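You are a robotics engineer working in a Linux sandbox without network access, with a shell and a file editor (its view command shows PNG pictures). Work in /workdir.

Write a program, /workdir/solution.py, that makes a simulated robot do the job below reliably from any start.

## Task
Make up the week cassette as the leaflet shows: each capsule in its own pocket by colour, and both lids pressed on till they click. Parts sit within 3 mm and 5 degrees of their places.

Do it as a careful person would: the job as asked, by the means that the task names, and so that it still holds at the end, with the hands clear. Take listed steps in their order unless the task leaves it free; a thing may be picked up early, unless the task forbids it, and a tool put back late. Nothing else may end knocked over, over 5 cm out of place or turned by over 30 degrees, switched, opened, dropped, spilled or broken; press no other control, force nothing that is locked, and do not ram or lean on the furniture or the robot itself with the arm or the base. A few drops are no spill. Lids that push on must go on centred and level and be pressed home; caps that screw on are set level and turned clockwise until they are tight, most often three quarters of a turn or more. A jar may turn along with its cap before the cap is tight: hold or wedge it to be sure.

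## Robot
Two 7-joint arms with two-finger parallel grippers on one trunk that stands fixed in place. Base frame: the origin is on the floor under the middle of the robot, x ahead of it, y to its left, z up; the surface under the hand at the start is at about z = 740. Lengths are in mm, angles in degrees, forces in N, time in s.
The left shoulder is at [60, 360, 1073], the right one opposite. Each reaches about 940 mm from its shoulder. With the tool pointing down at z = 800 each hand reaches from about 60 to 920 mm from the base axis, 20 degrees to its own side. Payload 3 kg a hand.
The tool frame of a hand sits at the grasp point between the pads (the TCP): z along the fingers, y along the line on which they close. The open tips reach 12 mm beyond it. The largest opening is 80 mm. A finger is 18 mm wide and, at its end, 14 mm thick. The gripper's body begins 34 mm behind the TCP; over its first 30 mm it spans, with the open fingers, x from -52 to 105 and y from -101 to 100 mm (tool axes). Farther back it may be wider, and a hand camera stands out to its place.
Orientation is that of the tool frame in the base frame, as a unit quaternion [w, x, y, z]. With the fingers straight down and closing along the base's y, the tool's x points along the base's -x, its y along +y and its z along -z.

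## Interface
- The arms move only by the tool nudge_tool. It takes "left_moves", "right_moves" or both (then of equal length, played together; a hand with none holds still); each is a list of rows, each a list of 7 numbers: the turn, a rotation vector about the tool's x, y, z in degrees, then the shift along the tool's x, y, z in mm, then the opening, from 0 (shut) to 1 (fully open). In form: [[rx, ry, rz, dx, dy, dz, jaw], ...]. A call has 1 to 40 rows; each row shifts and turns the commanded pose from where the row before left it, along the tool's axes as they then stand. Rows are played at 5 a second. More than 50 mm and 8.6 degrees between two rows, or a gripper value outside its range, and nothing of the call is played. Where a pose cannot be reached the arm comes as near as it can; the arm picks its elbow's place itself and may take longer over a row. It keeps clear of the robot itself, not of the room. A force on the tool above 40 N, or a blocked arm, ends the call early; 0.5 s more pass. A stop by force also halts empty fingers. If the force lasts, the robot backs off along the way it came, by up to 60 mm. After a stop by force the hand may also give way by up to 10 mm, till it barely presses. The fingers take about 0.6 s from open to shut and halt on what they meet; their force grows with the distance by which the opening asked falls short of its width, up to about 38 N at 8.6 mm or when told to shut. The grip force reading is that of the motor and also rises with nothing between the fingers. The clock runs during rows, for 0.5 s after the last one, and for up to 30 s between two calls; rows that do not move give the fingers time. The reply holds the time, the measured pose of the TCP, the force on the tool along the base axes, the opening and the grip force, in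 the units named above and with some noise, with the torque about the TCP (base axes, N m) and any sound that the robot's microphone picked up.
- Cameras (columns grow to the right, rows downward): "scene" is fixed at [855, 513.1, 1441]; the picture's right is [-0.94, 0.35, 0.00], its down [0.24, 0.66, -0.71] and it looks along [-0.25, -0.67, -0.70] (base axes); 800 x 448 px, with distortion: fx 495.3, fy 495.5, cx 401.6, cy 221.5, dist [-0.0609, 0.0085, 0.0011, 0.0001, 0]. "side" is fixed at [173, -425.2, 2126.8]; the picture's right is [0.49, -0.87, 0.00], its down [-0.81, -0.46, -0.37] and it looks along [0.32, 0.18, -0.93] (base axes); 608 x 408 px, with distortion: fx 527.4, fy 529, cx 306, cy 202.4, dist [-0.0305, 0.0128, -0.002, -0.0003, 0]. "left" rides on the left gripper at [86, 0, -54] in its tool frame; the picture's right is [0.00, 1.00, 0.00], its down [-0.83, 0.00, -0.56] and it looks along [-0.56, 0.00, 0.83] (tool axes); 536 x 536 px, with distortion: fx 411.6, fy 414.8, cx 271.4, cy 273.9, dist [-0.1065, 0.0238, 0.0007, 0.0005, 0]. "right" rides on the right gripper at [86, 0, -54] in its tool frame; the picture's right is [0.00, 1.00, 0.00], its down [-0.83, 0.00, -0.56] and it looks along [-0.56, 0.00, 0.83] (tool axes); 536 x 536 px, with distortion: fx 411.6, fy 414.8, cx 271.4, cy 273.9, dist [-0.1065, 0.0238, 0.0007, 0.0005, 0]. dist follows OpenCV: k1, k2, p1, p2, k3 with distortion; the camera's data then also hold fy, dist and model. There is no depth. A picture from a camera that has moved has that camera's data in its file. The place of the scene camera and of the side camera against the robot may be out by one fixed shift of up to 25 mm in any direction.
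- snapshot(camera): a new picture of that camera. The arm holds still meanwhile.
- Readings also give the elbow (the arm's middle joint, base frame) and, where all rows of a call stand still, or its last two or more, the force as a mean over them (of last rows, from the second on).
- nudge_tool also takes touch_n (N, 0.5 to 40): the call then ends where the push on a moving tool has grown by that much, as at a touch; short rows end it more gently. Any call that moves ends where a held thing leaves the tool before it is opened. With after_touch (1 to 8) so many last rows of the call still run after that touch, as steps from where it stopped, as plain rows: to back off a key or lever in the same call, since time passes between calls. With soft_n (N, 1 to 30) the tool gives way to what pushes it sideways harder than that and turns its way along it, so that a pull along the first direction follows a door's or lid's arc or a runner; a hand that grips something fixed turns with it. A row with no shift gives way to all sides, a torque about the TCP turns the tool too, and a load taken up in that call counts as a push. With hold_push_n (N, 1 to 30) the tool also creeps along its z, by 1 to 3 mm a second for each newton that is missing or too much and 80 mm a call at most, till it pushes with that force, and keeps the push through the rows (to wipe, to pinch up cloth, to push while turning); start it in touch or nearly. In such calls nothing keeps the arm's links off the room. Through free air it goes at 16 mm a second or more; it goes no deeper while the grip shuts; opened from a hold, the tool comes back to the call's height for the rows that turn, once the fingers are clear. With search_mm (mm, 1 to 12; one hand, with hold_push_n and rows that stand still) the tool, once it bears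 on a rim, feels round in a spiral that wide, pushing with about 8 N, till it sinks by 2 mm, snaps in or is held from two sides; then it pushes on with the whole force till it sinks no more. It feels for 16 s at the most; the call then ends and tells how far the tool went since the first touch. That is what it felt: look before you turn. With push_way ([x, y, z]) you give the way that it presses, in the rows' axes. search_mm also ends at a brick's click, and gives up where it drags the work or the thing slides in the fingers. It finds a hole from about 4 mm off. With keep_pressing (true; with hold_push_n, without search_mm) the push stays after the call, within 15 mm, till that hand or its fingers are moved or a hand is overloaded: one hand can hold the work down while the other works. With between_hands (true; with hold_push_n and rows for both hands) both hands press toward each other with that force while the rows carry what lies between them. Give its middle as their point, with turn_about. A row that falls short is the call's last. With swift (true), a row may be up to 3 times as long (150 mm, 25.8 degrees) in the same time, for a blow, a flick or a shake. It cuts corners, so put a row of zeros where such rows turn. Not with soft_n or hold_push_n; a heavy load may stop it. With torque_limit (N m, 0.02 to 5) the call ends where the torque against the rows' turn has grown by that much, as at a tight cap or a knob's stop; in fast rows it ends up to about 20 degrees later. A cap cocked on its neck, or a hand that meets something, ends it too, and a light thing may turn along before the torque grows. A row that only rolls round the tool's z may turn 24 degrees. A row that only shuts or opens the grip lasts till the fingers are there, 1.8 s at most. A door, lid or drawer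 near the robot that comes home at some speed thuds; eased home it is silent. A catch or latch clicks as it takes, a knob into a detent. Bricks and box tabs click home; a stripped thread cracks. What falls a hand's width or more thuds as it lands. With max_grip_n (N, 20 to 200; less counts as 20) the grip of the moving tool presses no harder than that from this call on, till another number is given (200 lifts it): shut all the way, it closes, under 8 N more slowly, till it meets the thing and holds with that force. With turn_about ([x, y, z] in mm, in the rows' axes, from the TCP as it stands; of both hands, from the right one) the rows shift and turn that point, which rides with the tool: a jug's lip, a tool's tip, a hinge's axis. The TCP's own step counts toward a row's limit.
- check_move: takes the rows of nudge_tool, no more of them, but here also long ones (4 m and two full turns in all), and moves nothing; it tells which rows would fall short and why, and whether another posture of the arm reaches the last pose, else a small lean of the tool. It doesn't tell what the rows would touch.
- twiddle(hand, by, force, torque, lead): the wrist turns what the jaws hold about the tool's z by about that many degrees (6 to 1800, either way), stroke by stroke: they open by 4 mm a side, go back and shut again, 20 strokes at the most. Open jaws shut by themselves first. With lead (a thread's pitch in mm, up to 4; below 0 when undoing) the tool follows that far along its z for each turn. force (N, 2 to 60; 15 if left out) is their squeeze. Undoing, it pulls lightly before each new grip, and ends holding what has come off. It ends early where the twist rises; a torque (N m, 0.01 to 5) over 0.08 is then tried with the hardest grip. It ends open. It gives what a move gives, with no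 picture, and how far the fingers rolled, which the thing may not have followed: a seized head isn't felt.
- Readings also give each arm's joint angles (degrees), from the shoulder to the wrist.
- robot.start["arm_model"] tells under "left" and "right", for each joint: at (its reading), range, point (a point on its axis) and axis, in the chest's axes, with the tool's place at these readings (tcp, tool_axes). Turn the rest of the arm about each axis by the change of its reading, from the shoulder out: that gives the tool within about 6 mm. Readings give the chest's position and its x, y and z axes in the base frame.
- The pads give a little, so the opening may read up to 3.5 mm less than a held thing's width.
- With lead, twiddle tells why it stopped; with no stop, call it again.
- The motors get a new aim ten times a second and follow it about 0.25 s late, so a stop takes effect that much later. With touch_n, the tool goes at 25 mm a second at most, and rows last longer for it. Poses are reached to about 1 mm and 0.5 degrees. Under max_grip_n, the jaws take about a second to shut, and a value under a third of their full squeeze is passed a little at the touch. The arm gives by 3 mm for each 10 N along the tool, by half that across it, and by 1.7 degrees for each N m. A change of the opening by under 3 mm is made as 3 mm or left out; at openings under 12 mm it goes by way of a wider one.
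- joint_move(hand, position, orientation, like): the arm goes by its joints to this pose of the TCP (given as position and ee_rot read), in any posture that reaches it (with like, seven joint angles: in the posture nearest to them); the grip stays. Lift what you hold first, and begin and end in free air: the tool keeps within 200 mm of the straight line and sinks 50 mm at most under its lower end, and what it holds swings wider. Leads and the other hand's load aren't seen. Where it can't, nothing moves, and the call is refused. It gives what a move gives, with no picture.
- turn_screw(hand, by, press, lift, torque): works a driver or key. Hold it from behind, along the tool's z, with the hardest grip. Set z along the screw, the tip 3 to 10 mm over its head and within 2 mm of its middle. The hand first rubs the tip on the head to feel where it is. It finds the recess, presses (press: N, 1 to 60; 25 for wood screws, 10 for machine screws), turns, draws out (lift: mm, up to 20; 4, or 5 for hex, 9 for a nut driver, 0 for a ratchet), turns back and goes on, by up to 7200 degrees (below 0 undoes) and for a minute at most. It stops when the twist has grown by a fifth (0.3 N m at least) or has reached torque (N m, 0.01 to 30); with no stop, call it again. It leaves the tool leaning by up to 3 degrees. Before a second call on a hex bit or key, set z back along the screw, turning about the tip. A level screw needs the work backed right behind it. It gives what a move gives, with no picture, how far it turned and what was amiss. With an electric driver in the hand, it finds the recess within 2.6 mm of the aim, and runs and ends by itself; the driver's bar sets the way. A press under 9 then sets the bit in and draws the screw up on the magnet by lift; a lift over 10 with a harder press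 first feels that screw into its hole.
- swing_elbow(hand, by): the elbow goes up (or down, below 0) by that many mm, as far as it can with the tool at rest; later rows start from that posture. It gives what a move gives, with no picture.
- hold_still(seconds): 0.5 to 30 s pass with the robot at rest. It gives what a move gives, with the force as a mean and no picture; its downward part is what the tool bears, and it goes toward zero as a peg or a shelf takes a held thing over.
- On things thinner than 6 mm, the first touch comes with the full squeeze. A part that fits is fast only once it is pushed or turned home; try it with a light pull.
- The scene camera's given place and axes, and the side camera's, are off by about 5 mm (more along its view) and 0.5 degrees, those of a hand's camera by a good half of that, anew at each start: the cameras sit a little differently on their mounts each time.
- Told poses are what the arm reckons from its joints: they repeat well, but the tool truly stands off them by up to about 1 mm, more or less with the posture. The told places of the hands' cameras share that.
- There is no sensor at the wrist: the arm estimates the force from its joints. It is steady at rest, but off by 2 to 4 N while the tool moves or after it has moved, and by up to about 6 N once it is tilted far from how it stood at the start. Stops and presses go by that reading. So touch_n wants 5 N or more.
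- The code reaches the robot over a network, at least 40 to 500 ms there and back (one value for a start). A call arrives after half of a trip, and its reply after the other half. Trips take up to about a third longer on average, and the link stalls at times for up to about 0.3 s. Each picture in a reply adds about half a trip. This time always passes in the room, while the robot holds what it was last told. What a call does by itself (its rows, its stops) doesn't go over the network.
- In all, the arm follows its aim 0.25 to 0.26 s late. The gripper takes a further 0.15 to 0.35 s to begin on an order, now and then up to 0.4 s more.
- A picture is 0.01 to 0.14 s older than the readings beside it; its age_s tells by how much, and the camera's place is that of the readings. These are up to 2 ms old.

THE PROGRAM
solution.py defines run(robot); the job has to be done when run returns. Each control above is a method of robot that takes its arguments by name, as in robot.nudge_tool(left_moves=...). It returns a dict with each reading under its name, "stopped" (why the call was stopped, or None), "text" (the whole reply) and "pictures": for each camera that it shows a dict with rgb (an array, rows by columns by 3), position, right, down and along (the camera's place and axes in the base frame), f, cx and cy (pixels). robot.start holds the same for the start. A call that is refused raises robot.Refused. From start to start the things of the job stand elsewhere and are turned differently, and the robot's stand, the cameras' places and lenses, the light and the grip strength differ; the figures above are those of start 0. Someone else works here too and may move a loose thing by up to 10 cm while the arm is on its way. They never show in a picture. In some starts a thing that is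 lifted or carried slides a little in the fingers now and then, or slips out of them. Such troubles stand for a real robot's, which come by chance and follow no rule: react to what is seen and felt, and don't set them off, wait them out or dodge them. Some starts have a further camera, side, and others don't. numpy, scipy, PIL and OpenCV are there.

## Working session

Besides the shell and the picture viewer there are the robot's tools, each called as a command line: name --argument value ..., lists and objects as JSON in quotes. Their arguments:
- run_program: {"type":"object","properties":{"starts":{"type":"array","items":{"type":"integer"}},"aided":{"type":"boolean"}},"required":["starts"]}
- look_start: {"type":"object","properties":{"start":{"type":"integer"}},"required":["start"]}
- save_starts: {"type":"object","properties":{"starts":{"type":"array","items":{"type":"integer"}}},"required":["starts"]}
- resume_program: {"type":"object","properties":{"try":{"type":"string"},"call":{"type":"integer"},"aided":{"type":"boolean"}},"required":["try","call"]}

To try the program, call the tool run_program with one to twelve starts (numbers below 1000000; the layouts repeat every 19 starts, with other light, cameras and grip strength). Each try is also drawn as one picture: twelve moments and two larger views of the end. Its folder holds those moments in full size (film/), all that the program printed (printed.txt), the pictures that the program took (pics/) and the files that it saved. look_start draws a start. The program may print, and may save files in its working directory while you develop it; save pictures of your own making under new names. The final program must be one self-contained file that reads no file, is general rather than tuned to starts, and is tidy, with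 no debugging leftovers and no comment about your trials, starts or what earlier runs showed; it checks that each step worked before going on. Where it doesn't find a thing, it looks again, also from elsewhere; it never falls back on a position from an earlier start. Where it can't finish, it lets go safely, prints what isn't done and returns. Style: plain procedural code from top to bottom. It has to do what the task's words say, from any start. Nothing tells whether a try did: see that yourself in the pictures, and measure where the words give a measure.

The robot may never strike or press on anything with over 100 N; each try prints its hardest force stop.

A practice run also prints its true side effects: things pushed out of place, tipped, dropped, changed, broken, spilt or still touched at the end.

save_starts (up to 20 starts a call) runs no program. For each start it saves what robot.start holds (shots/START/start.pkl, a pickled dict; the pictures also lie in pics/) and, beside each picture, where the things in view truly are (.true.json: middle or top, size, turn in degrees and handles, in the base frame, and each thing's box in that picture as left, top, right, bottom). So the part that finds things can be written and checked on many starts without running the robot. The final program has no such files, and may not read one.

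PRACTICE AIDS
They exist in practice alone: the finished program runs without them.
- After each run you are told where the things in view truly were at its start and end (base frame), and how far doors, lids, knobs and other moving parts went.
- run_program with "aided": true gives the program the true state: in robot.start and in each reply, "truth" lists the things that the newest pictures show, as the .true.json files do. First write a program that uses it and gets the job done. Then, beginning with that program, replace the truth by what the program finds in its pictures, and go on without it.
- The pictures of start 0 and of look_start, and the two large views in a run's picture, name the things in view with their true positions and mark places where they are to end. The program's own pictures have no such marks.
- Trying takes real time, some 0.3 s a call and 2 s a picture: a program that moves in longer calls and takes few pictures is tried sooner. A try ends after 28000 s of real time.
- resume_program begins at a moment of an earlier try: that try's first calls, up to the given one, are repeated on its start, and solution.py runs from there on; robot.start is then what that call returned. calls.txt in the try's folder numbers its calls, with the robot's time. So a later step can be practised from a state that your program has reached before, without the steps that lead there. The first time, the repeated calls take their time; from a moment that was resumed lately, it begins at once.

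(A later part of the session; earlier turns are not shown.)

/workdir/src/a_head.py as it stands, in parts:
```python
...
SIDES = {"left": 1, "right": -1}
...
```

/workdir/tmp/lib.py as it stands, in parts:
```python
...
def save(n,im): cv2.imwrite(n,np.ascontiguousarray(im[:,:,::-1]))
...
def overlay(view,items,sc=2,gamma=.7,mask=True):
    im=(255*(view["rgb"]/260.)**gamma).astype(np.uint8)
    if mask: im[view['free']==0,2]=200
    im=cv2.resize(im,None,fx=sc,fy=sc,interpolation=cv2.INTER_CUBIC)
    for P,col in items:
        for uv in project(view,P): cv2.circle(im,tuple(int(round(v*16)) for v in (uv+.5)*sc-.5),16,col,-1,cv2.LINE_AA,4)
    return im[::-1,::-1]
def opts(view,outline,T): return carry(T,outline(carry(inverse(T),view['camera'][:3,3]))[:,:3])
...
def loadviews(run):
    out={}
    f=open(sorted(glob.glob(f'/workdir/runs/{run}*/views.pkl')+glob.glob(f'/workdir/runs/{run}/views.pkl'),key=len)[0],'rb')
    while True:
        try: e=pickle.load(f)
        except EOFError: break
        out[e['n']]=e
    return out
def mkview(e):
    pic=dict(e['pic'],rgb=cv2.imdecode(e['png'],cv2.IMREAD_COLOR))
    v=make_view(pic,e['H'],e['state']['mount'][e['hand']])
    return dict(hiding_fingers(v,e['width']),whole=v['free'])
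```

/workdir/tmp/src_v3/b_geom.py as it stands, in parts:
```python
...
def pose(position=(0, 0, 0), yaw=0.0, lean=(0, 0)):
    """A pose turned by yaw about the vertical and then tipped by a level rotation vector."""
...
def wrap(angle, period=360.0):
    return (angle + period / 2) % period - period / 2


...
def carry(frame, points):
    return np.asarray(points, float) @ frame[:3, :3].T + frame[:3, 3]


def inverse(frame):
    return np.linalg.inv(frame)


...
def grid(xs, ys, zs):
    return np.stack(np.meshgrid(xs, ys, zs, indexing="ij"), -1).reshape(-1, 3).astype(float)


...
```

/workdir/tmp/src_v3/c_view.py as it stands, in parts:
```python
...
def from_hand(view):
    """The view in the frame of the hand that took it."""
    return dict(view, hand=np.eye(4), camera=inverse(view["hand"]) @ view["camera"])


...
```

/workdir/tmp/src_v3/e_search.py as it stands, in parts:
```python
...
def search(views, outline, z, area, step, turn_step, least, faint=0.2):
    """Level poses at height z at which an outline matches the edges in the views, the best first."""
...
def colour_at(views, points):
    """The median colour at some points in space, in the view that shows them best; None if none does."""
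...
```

```bash
cd /workdir && sed -n '168,201p' runs/015_start28/log.txt | cut -c1-260 | grep -v "pocket \(morn\|even\)\|cassette ("; echo ==25; sed -n '95,99p;128,139p;166,177p;232,238p' runs/015_start25/log.txt | cut -c1-220;  echo ==27; sed -n '92,103p;133,143p' runs/015_start27/log.txt | cut -c1-200; tail -20 runs/015_start27/log.txt | cut -c1-200
```

```text
  held (-0.0 0.1 -8.9 y-0.0 l0.3,0.2) 8.7
  in hand (-0.0 0.1 -8.8 y-0.2 l0.3,-0.1) 1.0
  skew -1.0 (0.7 0.1 0.0 y-0.0 l-0.0,-0.0) 1.0
   #86 capsule not there (631.1 216.8 744.7 y-2.3 l0.0,0.0)
MISHAP
   #87    #88    #89 off goal right (680.0 15.0 965.0 y-25.0 l6.3,13.6) (679.3 -17.8 964.9 y-24.7 l6.4,13.8) [163.7, -78.0, -92.0, 68.9, -63.2, 95.5, 78.4]
   #90    #91    #92    #93    #94    #95 parts (616.2 -268.4 754.6 y-92.0 l0.0,-0.1) mat (665.8 73.4 748.1 y-0.1 l-0.0,0.0) (802.1 -572.0 751.3 y87.8 l0.2,1.1) (718.5 -550.0 752.8 y93.9 l0.3,0.6)
capsules bla[628 217]
off goal right (627.2 219.2 825.8 y88.2 l4.3,-4.2) (625.6 62.0 820.7 y60.2 l3.1,-3.1) [163.6, -98.7, -88.7, 87.5, -100.6, 86.9, 10.8]
   #100 off goal right (627.2 219.2 779.8 y88.2 l4.3,-4.2) (625.8 61.3 821.0 y60.1 l3.3,-3.1) [163.5, -98.6, -88.7, 87.6, -100.6, 86.8, 10.9]
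   #101 capsule right black (627.9 217.0 744.7 y-1.8 l0.0,0.0) 0.0 T[627 217 745 y-2 t0]
MISHAP
==25
  skew -1.0 (-0.1 -0.0 0.0 y-0.0 l0.0,0.0) 1.0
=== pocket morning 5 316.0
   #49 capsule not there (787.9 171.6 748.7 y55.4 l0.0,-0.0)
MISHAP
   #50    #51    #52    #53    #54    #55    #56    #57    #58 parts (665.9 -186.2 754.7 y-152.6 l-0.0,-0.1) mat (716.0 73.6 748.0 y0.1 l-0.0,0.0) (741.1 -480.8 754.2 y76.3 l-0.4,0.5) (810.6 -496.3 752.9 y75.9 l-0.6,1.6)
  pocket morning 5 [-0.17 -0.07  0.47] white R[-0.8 0.4 z758 yaw 0]
  skew 1.0 (-0.1 0.7 0.0 y0.0 l0.0,0.0) 0.88
=== pocket morning 6 446.1
   #69    #70 capsule left white (794.4 108.0 749.8 y137.5 l-2.2,-2.4) 1.0 T[795 108 749 y137 t0]
  grasp (-0.0 -0.0 8.6 y180.0 l0.0,-0.0) open 18.4 depth 3.8
  held (-0.1 0.4 -9.0 y179.8 l0.1,0.3) 8.7
   #71 cassette (663.9 -183.7 754.5 y-152.3 l0.1,-0.1) 0.97 0.48 T[665 -184 747 y-152 t0]
  in hand (2.3 0.1 -8.7 y1.0 l0.2,-1.3) 0.9
   #72 cassette (663.6 -183.8 754.9 y-152.4 l0.1,-0.1) 1.0 0.53 T[665 -184 747 y-152 t0]
  pocket morning 6 [0.01 0.12 0.78] None R[0.5 0.9 z758 yaw -7]
MISHAP
   #73    #74    #75    #76    #77    #78    #79    #80    #81 parts (665.7 -186.0 754.8 y-152.5 l-0.0,-0.0) mat (716.4 73.3 748.0 y-0.2 l-0.0,0.0) (740.6 -480.6 754.8 y76.1 l-0.8,0.5) (810.3 -495.9 753.0 y75.8 l-0.9,1.7
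  pocket evening 0 [-0.87 -1.12 -1.43] black R[]
  skew 3.0 (-0.1 0.1 0.0 y0.0 l0.0,0.0) 0.98
=== pocket evening 1 557.7
   #90    #91 capsule left white (804.6 49.9 749.9 y8.7 l0.5,-3.8) 1.0 T[805 50 749 y7 t0]
  grasp (1.8 -1.0 9.3 y-30.0 l-3.1,-5.1) open 26.3 depth 3.4
  held (-2.8 0.0 -9.4 y30.4 l0.1,5.8) 8.7
   #92 cassette (663.1 -183.1 755.1 y-152.4 l-0.1,-0.1) 0.97 0.61 T[665 -184 747 y-152 t0]
  in hand (-1.5 0.0 -9.1 y-0.1 l0.1,3.3) 0.98
   #93 cassette (663.3 -183.2 755.1 y-152.4 l-0.1,-0.1) 0.97 0.84 T[665 -184 747 y-152 t0]
  pocket evening 1 [0.55 0.33 0.06] None R[3.2 0.1 z758 yaw 0]
MISHAP
   #94    #95    #96    #97    #98    #99    #100    #101    #102 parts (665.8 -186.2 754.6 y-152.5 l-0.1,-0.1) mat (716.4 73.2 748.0 y-0.1 l-0.0,0.0) (741.1 -480.7 754.0 y76.3 l-0.3,0.5) (810.8 -496.1 752.5 y75.9 l-0.6,
  pocket evening 5 [-0.35 -0.25 -1.19] green R[2.7 -0.0 z758 yaw 2]
  skew 2.0 (1.5 -0.3 0.0 y0.0 l-0.0,0.0) 0.82
=== pocket evening 6 747.9
   #123 capsule not there (686.3 97.7 748.7 y2.8 l-0.0,-0.0)
MISHAP
   #124    #125    #126    #127    #128    #129    #130    #131    #132 parts (665.7 -186.3 754.9 y-152.6 l-0.0,-0.0) mat (716.3 73.4 748.0 y-0.1 l-0.0,0.0) (740.9 -480.8 754.3 y76.3 l-0.5,0.4) (810.8 -496.0 752.6 y75.8 
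capsules bla[687  98]
==27
  skew 1.0 (0.8 -0.4 0.0 y0.0 l-0.0,-0.0) 0.98
=== pocket evening 0 321.4
   #50    #51 capsule right black (636.2 49.7 749.1 y-7.5 l0.1,0.7) 1.0 T[635 100 749 y-7 t0]
  grasp (0.0 -0.0 8.6 y-0.0 l0.0,0.0) open 18.4 depth 3.8
  held (0.2 0.1 -8.5 y0.0 l0.0,-0.1) 8.6
   #52 cassette (601.2 -214.4 754.5 y176.2 l-0.0,0.1) 0.94 0.48 T[601 -214 747 y176 t0]
  in hand (0.5 -0.0 -8.4 y-0.0 l0.0,-0.2) 1.0
   #53 cassette (601.2 -214.1 754.6 y176.2 l0.1,0.1) 0.98 0.33 T[601 -214 747 y176 t0]
  pocket evening 0 [-0.62 -0.79 -0.97] black R[]
MISHAP
   #54    #55    #56    #57    #58    #59    #60    #61    #62 parts (601.7 -215.4 754.6 y176.2 l0.0,-0.0) mat (663.5 125.0 747.9 y-0.1 l0.0,0.0) (754.7 -489.2 754.3 y81.5 l-0.3,0.1) (693.2 -436.8 753
capsules bla[622 175] bla[636 100] gre[551 244] bla[624 243] red[694 150] bla[ 716 -350] whi[778 244]
  skew 0.5 (0.5 0.1 0.0 y-0.0 l0.0,0.0) 0.98
=== pocket evening 2 478.9
   #73    #74 capsule right black (635.1 100.2 749.8 y-10.0 l-0.1,-0.4) 0.86 T[635 100 749 y-7 t0]
  grasp (-0.0 -0.0 8.6 y-180.0 l0.0,-0.0) open 18.4 depth 3.8
  held (0.6 -0.2 -8.7 y-179.8 l0.0,-0.0) 8.8
   #75 cassette (601.5 -214.9 754.8 y176.2 l-0.1,-0.0) 0.96 0.65 T[601 -214 747 y176 t0]
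  in hand (0.7 0.0 -8.4 y-0.1 l0.0,-1.9) 1.0
   #76 cassette (601.4 -214.2 755.1 y176.2 l0.1,0.0) 0.99 0.44 T[601 -214 747 y176 t0]
  pocket evening 2 [-0.63 -0.84 -1.05] black R[-0.6 -1.4 z758 yaw 1]
MISHAP
   #77    #78    #79    #80    #81    #82    #83    #84    #85 parts (601.7 -215.2 754.8 y176.2 l0.0,0.1) mat (663.5 125.0 747.9 y-0.1 l0.0,0.0) (755.5 -488.9 753.7 y81.4 l-0.4,0.1) (693.8 -436.9 753.
  pocket evening 6 [-0.83 -1.13 -1.43] black R[-1.4 0.5 z758 yaw 0]
  skew -1.0 (-0.8 -0.2 0.0 y0.0 l-0.0,-0.0) 1.0
   #110 cassette (601.4 -213.3 754.7 y176.1 l-0.1,0.3) 0.89 0.65 T[601 -214 747 y176 t0]
  pocket morning 0 [-0.83 -0.46 -0.36] green R[1.3 -0.1 z758 yaw 1]
  pocket morning 1 [-0.49 -1.04 -0.38] red R[1.9 -1.1 z758 yaw 1]
  pocket morning 2 [-1.01 -0.58 -0.58] green R[3.2 0.9 z758 yaw 1]
   #111 cassette (601.6 -213.5 755.3 y176.1 l-0.1,-0.1) 0.79 0.74 T[601 -214 747 y176 t0]
  pocket morning 3 [-0.43 -1.03 -0.32] red R[1.5 0.6 z758 yaw -2]
  pocket morning 4 [-0.88 -0.47 -0.43] green R[0.1 -0.6 z758 yaw 0]
  pocket morning 5 [-0.15 -0.07  0.41] white R[0.6 -1.6 z758 yaw 1]
  pocket morning 6 [-0.17 -0.1   0.26] white R[2.1 -0.5 z758 yaw 0]
   #112 cassette (601.2 -214.4 754.7 y176.3 l0.1,0.2) 1.0 0.38 T[601 -214 747 y176 t0]
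  pocket evening 0 [-0.65 -0.88 -1.1 ] black R[]
  pocket evening 1 [0.59 0.36 0.07] white R[1.6 0.1 z758 yaw 1]
  pocket evening 2 [-0.82 -1.04 -1.25] black R[-0.9 -1.1 z758 yaw 1]
   #113 cassette (601.3 -214.4 755.1 y176.1 l0.0,-0.1) 0.98 0.45 T[601 -214 747 y176 t0]
  pocket evening 3 [ 0.08 -0.87 -1.  ] red R[-1.4 -0.4 z758 yaw 0]
  pocket evening 4 [-0.65 -0.89 -1.15] black R[0.1 -0.3 z758 yaw 3]
  pocket evening 5 [-0.54 -0.44 -1.21] green R[-1.4 -0.5 z758 yaw 2]
  pocket evening 6 [-1.09 -1.25 -1.4 ] black R[-0.9 -0.5 z758 yaw 0]
```

```bash
cd /workdir && python3 - <<'E'
import re,glob
for s in (22,23,25,26,27,28):
    L=open(f'runs/015_start{s}/log.txt').read().splitlines()
    out=[];last=None
    for l in L:
        if l.startswith('=== pocket'): out.append('|')
        m=re.match(r'  pocket .*R\[(.*)\]',l)
        if m: last=m.group(1).split()[-1] if m.group(1) else '?'
        m=re.search(r'  skew (\S+)',l)
        if m: out.append(m.group(1)+(f'({last})' if last else '')); last=None
    print(s,' '.join(out))
E
sed -n '70,77p' runs/015_start26/log.txt | cut -c1-200; sed -n '210,248p' runs/015_start22/log.txt | cut -c1-170
cat > tmp/v1.py <<'E'
exec(open('/workdir/tmp/lib.py').read())
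ims=[]
for r,n in (('015_start22',106),('015_start22',107),('015_start25',156),('015_start26',112)):
    e=loadviews(r)[n]; v=mkview(e)
    ims.append(overlay(v,[],sc=1.5,mask=False)[150:650])
save('/workdir/tmp/o.png',np.vstack([np.hstack(ims[:2]),np.hstack(ims[2:])]))
E
python3 tmp/v1.py
```

```text
22 | 0.5(0) | 0.0(1) | -2.0(-1) | 3.5(4) 3.5 3.0 3.0 3.5 3.0 | 0.0(1) | -0.5(0) | -1.5(0) | -1.0(?) | 1.0(1) | -0.5(-1) | 0.0(0) | -1.0(0) | 0.0(0) | 0.0(0)
23 | 1.0(0) | 7.0(7) 7.5 6.0 6.0 0.5 | 1.0(0) | -0.5(0) | -0.5(0) | -0.5(-1) | -1.5(-2) | 0.5(1) | 0.5(0) | -0.5(?) | -2.5(-2) | -0.5(-1) | -0.5(-1) | -1.0(0)
25 | 0.0(-1) | -2.5(-3) | 0.0(-1) | -2.0(-3) | -1.0(-1) | 1.0(0) | | 3.0(?) | | -1.5(-2) | -2.5(-3) | 1.5(1) | 2.0(2) | 0.0(0)
26 | 1.0(1) | -1.0(-1) | -0.5(-1) | 0.5(-1) | 2.5(3) | -3.0(-4) | 0.0(0) | -0.5(?) | 1.0(2) | -0.5(0) | 1.5(1) | 1.0(1) | 0.0(1) | -0.5(0)
27 | 1.0(1) | 0.0(1) | 0.5(1) | -2.0(-2) | -0.5(0) | -1.5(1) | 1.0(0) | | 0.5(1) | | -0.5(0) | 2.0(3) | 1.5(2) | -1.0(0)
28 | -1.0(-1) | -2.0(-2) | -0.5(0) | -1.0(-1) | 0.0(1) | -0.5(-1) | -2.0(-1) | 1.5(1) | 0.0(0) | 2.0(?) | -1.0(-1) | 1.0(0) | -1.0(-1) |
  pocket morning 3 [-0.47 -1.05 -0.35] red R[3.6 -0.3 z758 yaw -1]
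  skew 0.5 (1.8 0.1 0.0 y0.0 l0.0,-0.0) 0.95
=== pocket morning 4 326.9
   #40    #41 capsule left green (604.5 214.4 748.9 y103.4 l-0.6,-0.1) 0.96 T[603 214 749 y102 t0]
  grasp (-0.0 2.5 8.6 y-180.0 l0.0,-0.0) open 18.4 depth 3.8
stopped left in row 7 (left hand): touch (603.1 213.9 763.2 y-76.4 l0.3,-0.4)
  held (0.1 1.5 -14.5 y179.9 l-0.4,-0.2) STOPPED HIGH
MISHAP
   #96 part (706.4 -506.0 751.6 y88.5 l0.3,0.5) 1.0 1.0 T[674 -178 755 y-99 t0]
   #97 part (706.4 -506.0 751.8 y88.5 l0.3,0.4) 1.0 1.0 T[674 -178 755 y-99 t0]
settle 0.8 0.26
grasp (0.2 1.1 0.3 y0.1 l0.0,0.3)
   #98 held (4.2 -0.2 -14.4 y-0.2 l-0.1,-0.2) 1.0
   #99 held (3.8 0.7 -14.3 y-1.3 l0.3,-1.6) 0.83
cassette (643.4 -176.1 754.4 y-99.4 l0.5,0.4) 0.93 0.79 T[643 -176 747 y-100 t0]
   #100 held (4.3 0.3 -13.1 y-1.1 l0.1,-1.6) 0.91
cassette (643.3 -176.9 755.0 y-99.7 l0.2,0.2) 0.9 0.55 T[643 -176 747 y-100 t0]
strip under lid (0.1 0.1 -0.1 y0.2 l0.0,0.0) 0.95
settle 1.26 0.26
stopped right in row 7 (right hand): touch (671.8 -186.9 784.4 y81.4 l-1.4,0.0)
lowered (-1.2 0.6 4.3 y-0.2 l-0.1,-0.3) [0.4, 0.5, 0.4] None
stopped right in row 6 (right hand): touch (672.4 -188.7 781.7 y81.2 l-2.2,0.1)
lowered (-2.8 -0.2 1.5 y-0.4 l-0.1,0.5) [1.0, 1.2, 0.8] None
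stopped right in row 8 (right hand): touch (672.5 -188.6 781.6 y81.2 l-1.9,-0.1)
pressed 18 (-2.7 -0.3 1.4 y-0.4 l-0.3,0.2) [0.6, 0.7, 1.5]
heard snap
stopped right in row 13 (right hand): touch (672.3 -187.8 778.7 y81.2 l-1.5,0.1)
pressed 28 (-1.8 0.0 -1.5 y-0.4 l0.0,-0.2) [0.3, 0.1, 0.0]
   #101 part (776.3 -507.8 751.7 y88.4 l0.3,0.7) 1.0 1.0 T[673 -181 755 y-99 t0]
   #102 part (776.4 -507.9 751.9 y88.4 l0.3,0.0) 1.0 1.0 T[673 -181 755 y-99 t0]
settle 0.39 0.49
grasp (-0.2 -0.0 -0.0 y0.1 l0.4,0.0)
   #103 held (4.8 -0.3 -14.7 y-0.1 l-0.2,0.2) 1.0
   #104 held (4.4 -0.2 -14.6 y-0.0 l-0.2,0.3) 0.93
cassette (642.6 -179.2 754.2 y-99.6 l0.3,-0.2) 0.95 0.82 T[643 -179 747 y-100 t0]
   #105 held (4.9 -0.4 -14.9 y-0.1 l-0.3,-0.3) 0.99
cassette (642.7 -179.9 754.7 y-99.4 l0.2,0.0) 0.87 0.58 T[643 -179 747 y-100 t0]
strip under lid (0.1 0.4 0.2 y-0.1 l0.0,-0.0) 0.83
stopped right in row 11 (right hand): touch (612.6 -179.1 782.2 y80.3 l-0.2,0.3)
lowered (0.8 -0.2 0.5 y-0.1 l-0.1,-0.0) [1.3, -0.6, 2.0] None
stopped right in row 8 (right hand): touch (613.1 -179.0 782.0 y80.3 l-0.2,0.1)
pressed 18 (1.0 -0.7 0.3 y-0.1 l-0.2,-0.0) [1.0, -0.9, 3.9]
heard snap
stopped right in row 15 (right hand): touch (613.2 -178.6 778.4 y80.5 l-0.3,-0.2)
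pressed 28 (1.4 -0.7 -3.3 y0.0 l-0.6,-0.0) [2.4, -0.3, 2.6]
   #106 final lid morning (0.1 0.8 1.5 y0.0 l1.7,0.1) 0.96
   #107 final lid evening (-0.9 -1.6 5.4 y0.6 l0.0,1.4) 0.93
```

View /workdir/tmp/o.png

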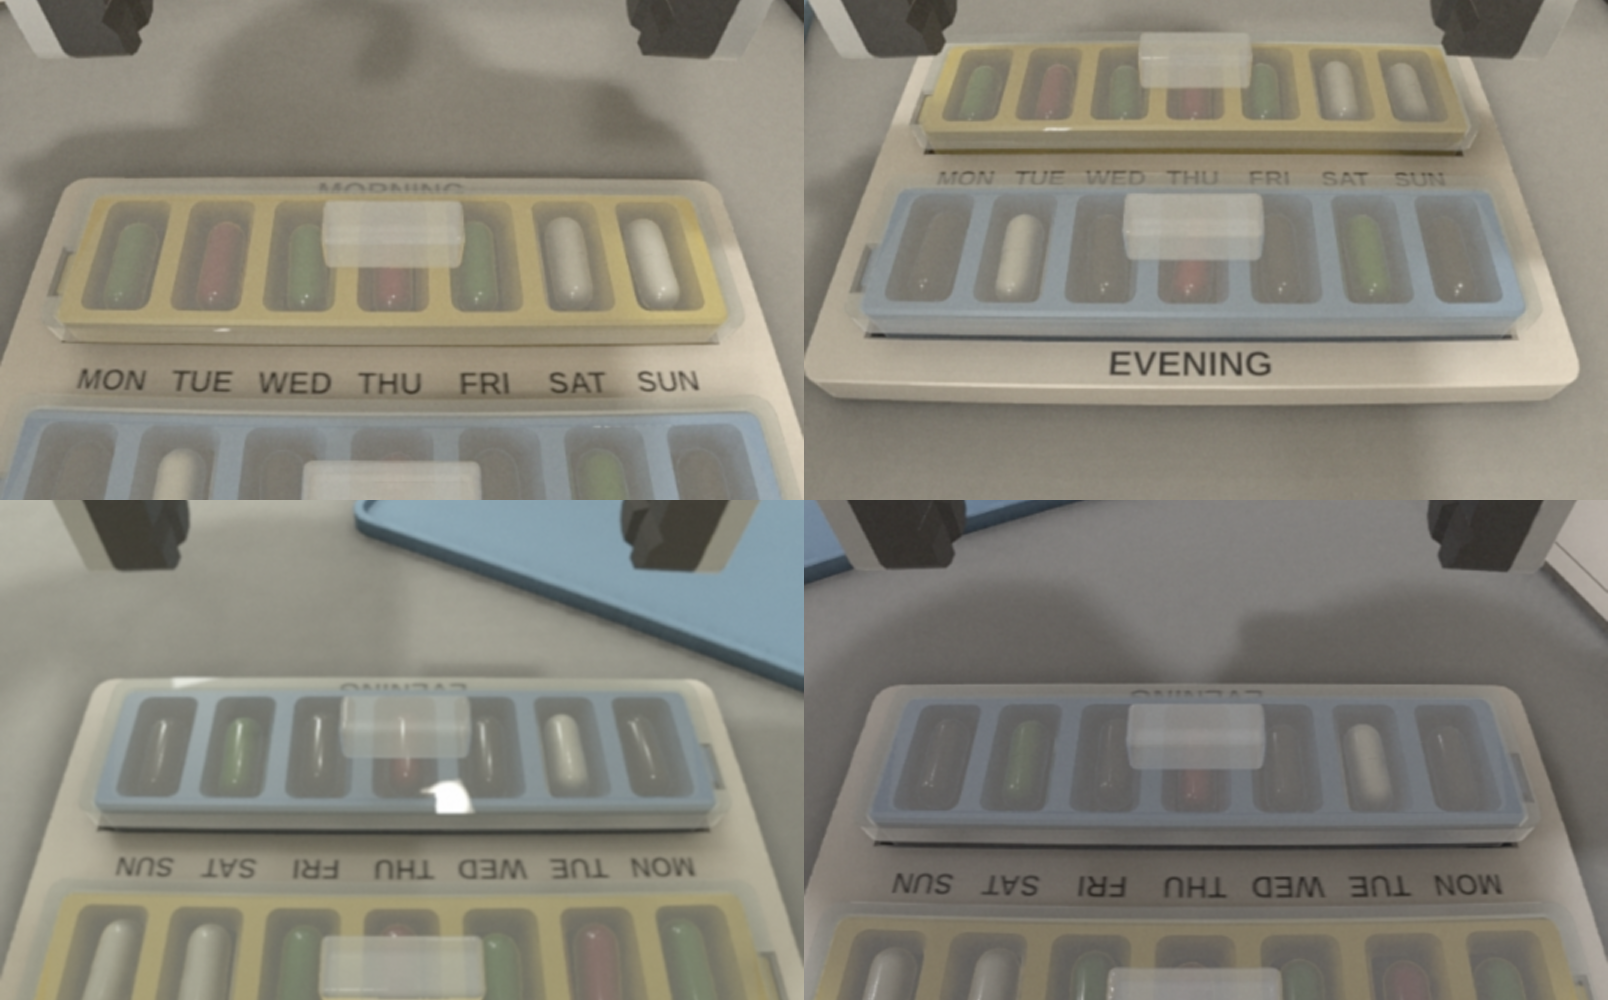

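```bash
cd /workdir && cat > tmp/v2.py <<'E'
exec(open('/workdir/tmp/lib.py').read())
for s in (22,23,25,26):
    E=loadviews(f'015_start{s}'); last={}
    for n,e in E.items():
        k=[t for t in e['truth'] if 'cassette' in t['name']]
        if not k: continue
        C=pose(k[0]['centre'],k[0]['yaw'])
        for t in e['truth']:
            if 'capsule' in t['name'] and t['centre'][2]>755 and t['centre'][2]<760:
                p=carry(inverse(C),t['centre']); key=(int(np.sign(p[1])),int(round(p[0]/22)))
                y=wrap(t['yaw']-k[0]['yaw']-90,180)
                if key in last and abs(y-last[key])>2: print(s,n,key,last[key],'->',y,'closed',len(e['state']['closed']),'w',e['width'])
                last[key]=y
ims=[]
for r,n in (('015_start25',49),('015_start25',123),('015_start28',86),('015_start26',40),('015_start26',41),('015_start28',85)):
    e=loadviews(r)[n]; v=mkview(e)
    it=[(opts(v,capsule_outline,c['pose']),(255,0,0)) for c in e['state']['capsules']]
    ims.append(overlay(v,it,sc=1,mask=False))
save('/workdir/tmp/o.png',np.vstack([np.hstack(ims[:3]),np.hstack(ims[3:])]))
E
python3 tmp/v2.py
```

```text
22 101 (1, 0) 4.0 -> 1.0 closed 1 w 44.5
22 101 (1, -1) -1.0 -> 5.0 closed 1 w 44.5
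22 101 (1, 3) 0.0 -> 3.0 closed 1 w 44.5
22 101 (-1, 0) 0.0 -> -6.0 closed 1 w 44.5
22 101 (-1, -1) -1.0 -> 5.0 closed 1 w 44.5
23 33 (1, -2) 5.0 -> 0.0 closed 0 w 18.1
25 155 (-1, 0) -3.0 -> 0.0 closed 2 w 79.8
```

View /workdir/tmp/o.png

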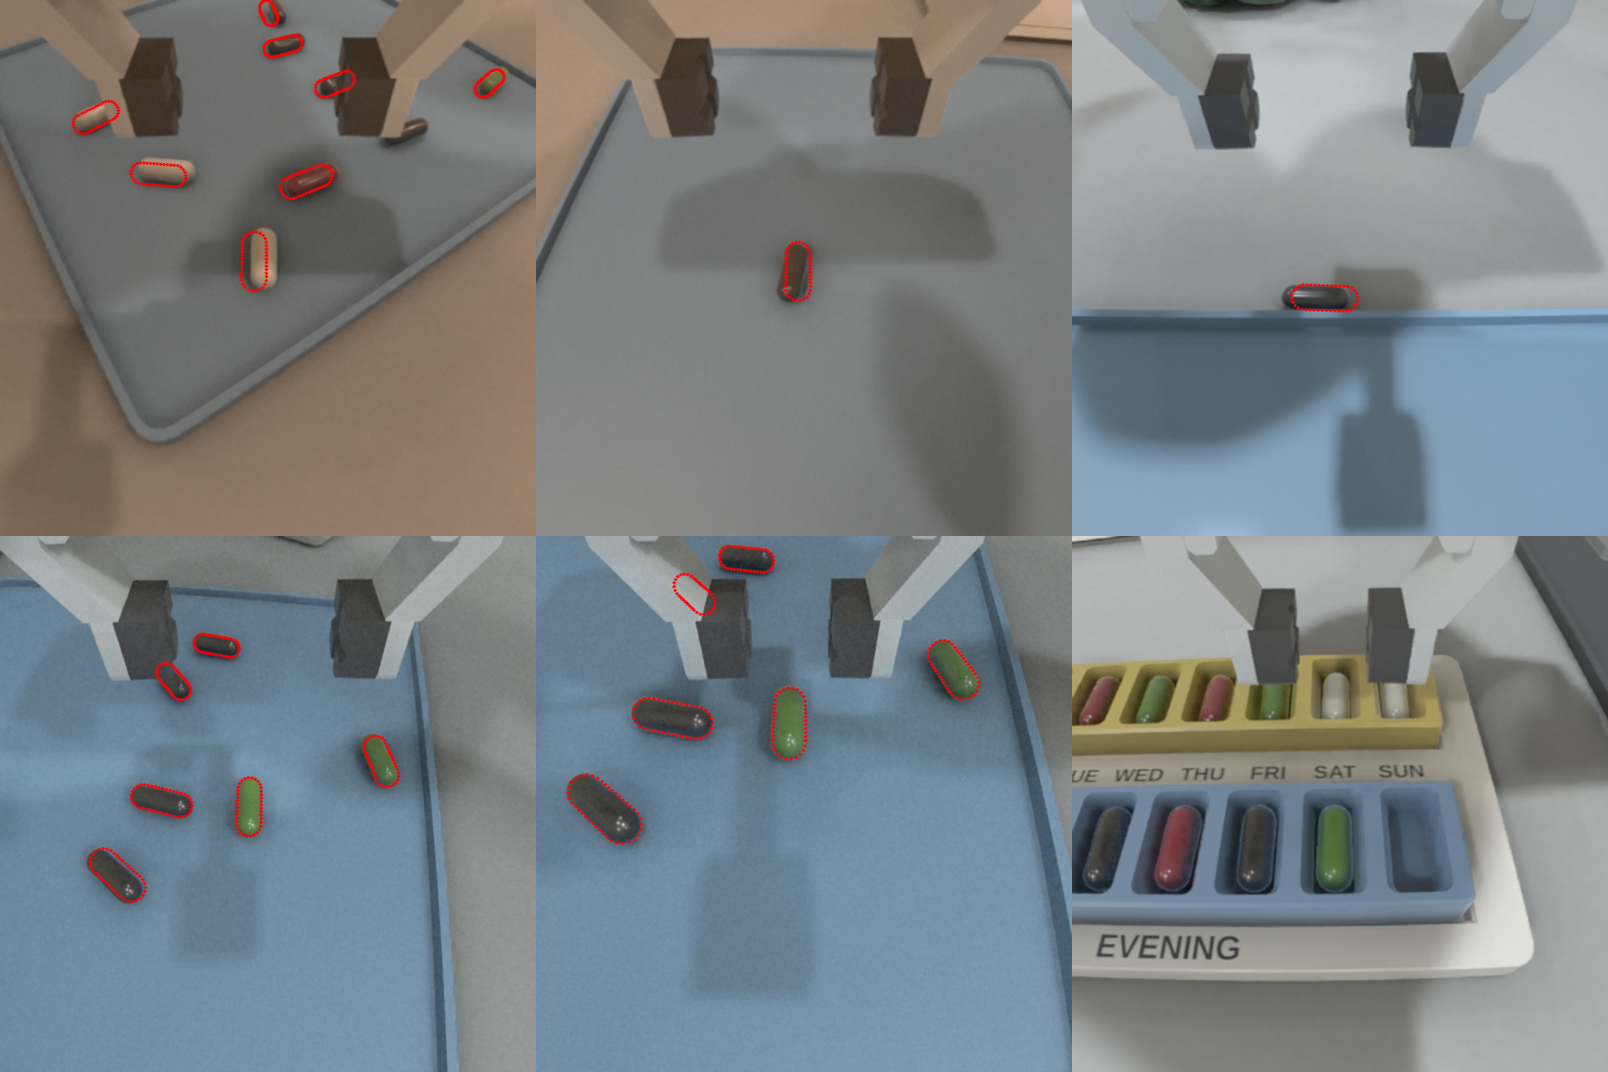

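```bash
cd /workdir
cat > tmp/wb.py <<'E'
exec(open('/workdir/tmp/lib.py').read())
def ch(c): c=np.log(c); return np.array([c[0]-c[1],c[2]-c[1]])
rows=[]
for r in sorted(glob.glob('/workdir/runs/008_*')+glob.glob('/workdir/runs/015_*')):
    E=loadviews(os.path.basename(r))
    for hand in SIDES:
        es=[e for e in E.values() if e['hand']==hand]
        sv=[e for e in es if e['n']<=9]
        pad=[];sh=[];gw=[]
        for e in sv:
            v=mkview(e); w=dict(from_hand(v),free=v['whole']); y=e['width']/2
            pad.append(colour_at([w],np.vstack([grid(-9,s*(y+np.arange(2,7)),np.arange(-6,5)) for s in (1,-1)])))
            sh.append(colour_at([w],np.vstack([grid(-9,s*(y+np.arange(10.5,13)),np.arange(-6,8)) for s in (1,-1)])))
            gw.append(np.median(v['rgb'][200::4,::4].reshape(-1,3),axis=0))
        cols={}
        for e in es:
            v=None
            for t in e['truth']:
                if 'capsule' in t['name'] and t['centre'][2]<752 and np.linalg.norm(np.array(t['centre'])-e['H'][:3,3])<130:
                    v=v or mkview(e)
                    c=colour_at([v],carry(pose(t['centre'],t['yaw']),grid(np.arange(-6,7,2),(-1,0,1),0)))
                    if c is not None: cols.setdefault(t['name'][:4],[]).append(ch(c))
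        row=dict(run=os.path.basename(r),hand=hand,pad=np.median([ch(c) for c in pad],0),sh=np.median([ch(c) for c in sh],0),gw=np.median([ch(c) for c in gw],0),**{k:np.median(v,0) for k,v in cols.items()})
        rows.append(row); print(*[f'{k} {v}' if k not in('run','hand') else v[-7:] for k,v in row.items()])
for k in ('calc','blac','beet','mori'):
    for ref in (None,'pad','sh','gw'):
        d=np.array([r[k]-(r[ref] if ref else 0) for r in rows if k in r]); print(k,ref,d.mean(0),d.std(0),end=' | ')
    print()
E
python3 tmp/wb.py
```

```text
_start0 left pad [-0.01 -0.07] sh [-0.03 -0.04] gw [-0.04 -0.05] calc [ 0.01 -0.12] beet [0.93 0.05] blac [ 0.01 -0.13] mori [-0.4  -0.87]
_start0 right pad [ 0.04 -0.11] sh [ 0.01 -0.1 ] gw [ 0.01 -0.14] mori [-0.25 -0.57] blac [ 0.03 -0.13] beet [ 0.62 -0.07] calc [ 0.02 -0.12]
_start1 left pad [ 0.03 -0.06] sh [ 0.01 -0.05] gw [-0.12  0.01] beet [0.83 0.02] calc [ 0.04 -0.1 ] blac [ 0.06 -0.12] mori [-0.3  -0.72]
_start1 right pad [ 0.03 -0.05] sh [ 0.   -0.03] gw [ 0.   -0.07] mori [-0.25 -0.58]
start14 left pad [ 0.07 -0.13] sh [ 0.05 -0.1 ] gw [-0.08 -0.02] beet [ 0.89 -0.02] calc [ 0.07 -0.14] blac [ 0.1  -0.18] mori [-0.35 -0.95]
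start14 right pad [ 0.07 -0.14] sh [ 0.04 -0.11] gw [ 0.03 -0.13] mori [-0.23 -0.67] beet [ 0.65 -0.11] blac [ 0.03 -0.08] calc [ 0.07 -0.18]
start18 left pad [ 0.06 -0.11] sh [ 0.03 -0.1 ] gw [ 0.01 -0.02] beet [ 0.87 -0.05] calc [ 0.05 -0.13] blac [ 0.05 -0.12] mori [-0.2  -0.57]
start18 right pad [ 0.05 -0.14] sh [ 0.02 -0.11] gw [ 0.01 -0.12] mori [-0.26 -0.66] beet [ 0.72 -0.03] calc [ 0.02 -0.12] blac [ 0.03 -0.09]
_start5 left pad [ 0.03 -0.08] sh [ 0.01 -0.08] gw [-0.09  0.05] beet [ 0.85 -0.01] calc [ 0.03 -0.1 ] blac [ 0.06 -0.14] mori [-0.33 -0.72]
_start5 right pad [ 0.03 -0.08] sh [ 0.01 -0.06] gw [ 0.01 -0.06] mori [-0.3  -0.72]
_start9 left pad [ 0.1  -0.11] sh [ 0.07 -0.1 ] gw [ 0.06 -0.  ] calc [ 0.09 -0.15] beet [0.92 0.  ] blac [ 0.12 -0.16] mori [-0.38 -0.68]
_start9 right pad [ 0.08 -0.16] sh [ 0.05 -0.12] gw [ 0.05 -0.15] mori [-0.2  -0.68] beet [ 0.71 -0.11] calc [ 0.08 -0.2 ] blac [ 0.09 -0.18]
start19 left pad [ 0.04 -0.08] sh [ 0.04 -0.07] gw [0.   0.01]
start19 right pad [ 0.03 -0.05] sh [ 0.01 -0.04] gw [ 0.02 -0.08]
start21 left pad [ 0.05 -0.07] sh [ 0.03 -0.05] gw [-0.04  0.01]
start21 right pad [ 0.05 -0.05] sh [ 0.02 -0.03] gw [ 0.03 -0.05]
start22 left pad [ 0.08 -0.15] sh [ 0.04 -0.13] gw [-0.01 -0.07] beet [ 0.86 -0.07] calc [ 0.1  -0.22] blac [ 0.11 -0.23] mori [-0.18 -0.68]
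start22 right pad [ 0.08 -0.14] sh [ 0.05 -0.12] gw [ 0.06 -0.16] mori [-0.22 -0.66] beet [ 0.73 -0.07] calc [ 0.09 -0.21] blac [ 0.08 -0.18]
start23 left pad [ 0.09 -0.1 ] sh [ 0.06 -0.09] gw [-0.09 -0.01] beet [ 0.93 -0.  ] blac [ 0.12 -0.17] calc [ 0.08 -0.12] mori [-0.24 -0.74]
start23 right pad [ 0.07 -0.09] sh [ 0.04 -0.06] gw [ 0.05 -0.1 ] mori [-0.26 -0.72]
start25 left pad [ 0.28 -0.28] sh [ 0.23 -0.22] gw [ 0.21 -0.21] beet [ 1.12 -0.19] calc [ 0.26 -0.27] blac [ 0.32 -0.34] mori [-0.07 -0.88]
start25 right pad [ 0.03 -0.13] sh [ 0.   -0.11] gw [ 0.01 -0.14] mori [-0.3  -0.76] beet [ 0.59 -0.05] calc [ 0.04 -0.17] blac [ 0.04 -0.17]
start26 left pad [-0.01 -0.04] sh [-0.04 -0.04] gw [-0.17  0.02] beet [0.82 0.04] calc [-0.01 -0.07] blac [ 0.02 -0.08] mori [-0.39 -0.75]
start26 right pad [ 0.06 -0.05] sh [ 0.03 -0.03] gw [ 0.03 -0.07] mori [-0.22 -0.59] beet [0.72 0.01] blac [ 0.09 -0.09]
start27 left pad [ 0.1  -0.14] sh [ 0.07 -0.12] gw [ 0.   -0.05] beet [ 0.94 -0.06] calc [ 0.1  -0.19] blac [ 0.13 -0.2 ] mori [-0.24 -0.8 ]
start27 right pad [ 0.02 -0.1 ] sh [-0.01 -0.07] gw [-0.01 -0.11] mori [-0.26 -0.61] beet [ 0.65 -0.06] calc [ 0.02 -0.13] blac [ 0.04 -0.14]
start28 left pad [ 0.   -0.01] sh [-0.02 -0.  ] gw [-0.05  0.02] calc [ 0.01 -0.04] blac [ 0.03 -0.02] beet [0.66 0.06]
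start28 right pad [ 0.01 -0.04] sh [-0.02 -0.02] gw [-0.04 -0.05] mori [-0.3  -0.57] beet [0.7  0.06] calc [-0.   -0.05] blac [ 0.03 -0.05]
calc None [ 0.06 -0.14] [0.06 0.06] | calc pad [-0.   -0.03] [0.01 0.02] | calc sh [ 0.03 -0.05] [0.01 0.02] | calc gw [ 0.07 -0.08] [0.05 0.05] | 
blac None [ 0.08 -0.14] [0.07 0.07] | blac pad [ 0.02 -0.03] [0.02 0.04] | blac sh [ 0.05 -0.05] [0.02 0.04] | blac gw [ 0.09 -0.08] [0.06 0.07] | 
beet None [ 0.8  -0.03] [0.13 0.06] | beet pad [0.74 0.08] [0.11 0.02] | beet sh [0.77 0.06] [0.11 0.03] | beet gw [0.81 0.03] [0.14 0.05] | 
mori None [-0.27 -0.7 ] [0.07 0.1 ] | mori pad [-0.33 -0.59] [0.05 0.1 ] | mori sh [-0.3  -0.61] [0.05 0.09] | mori gw [-0.26 -0.63] [0.06 0.12] | 
```

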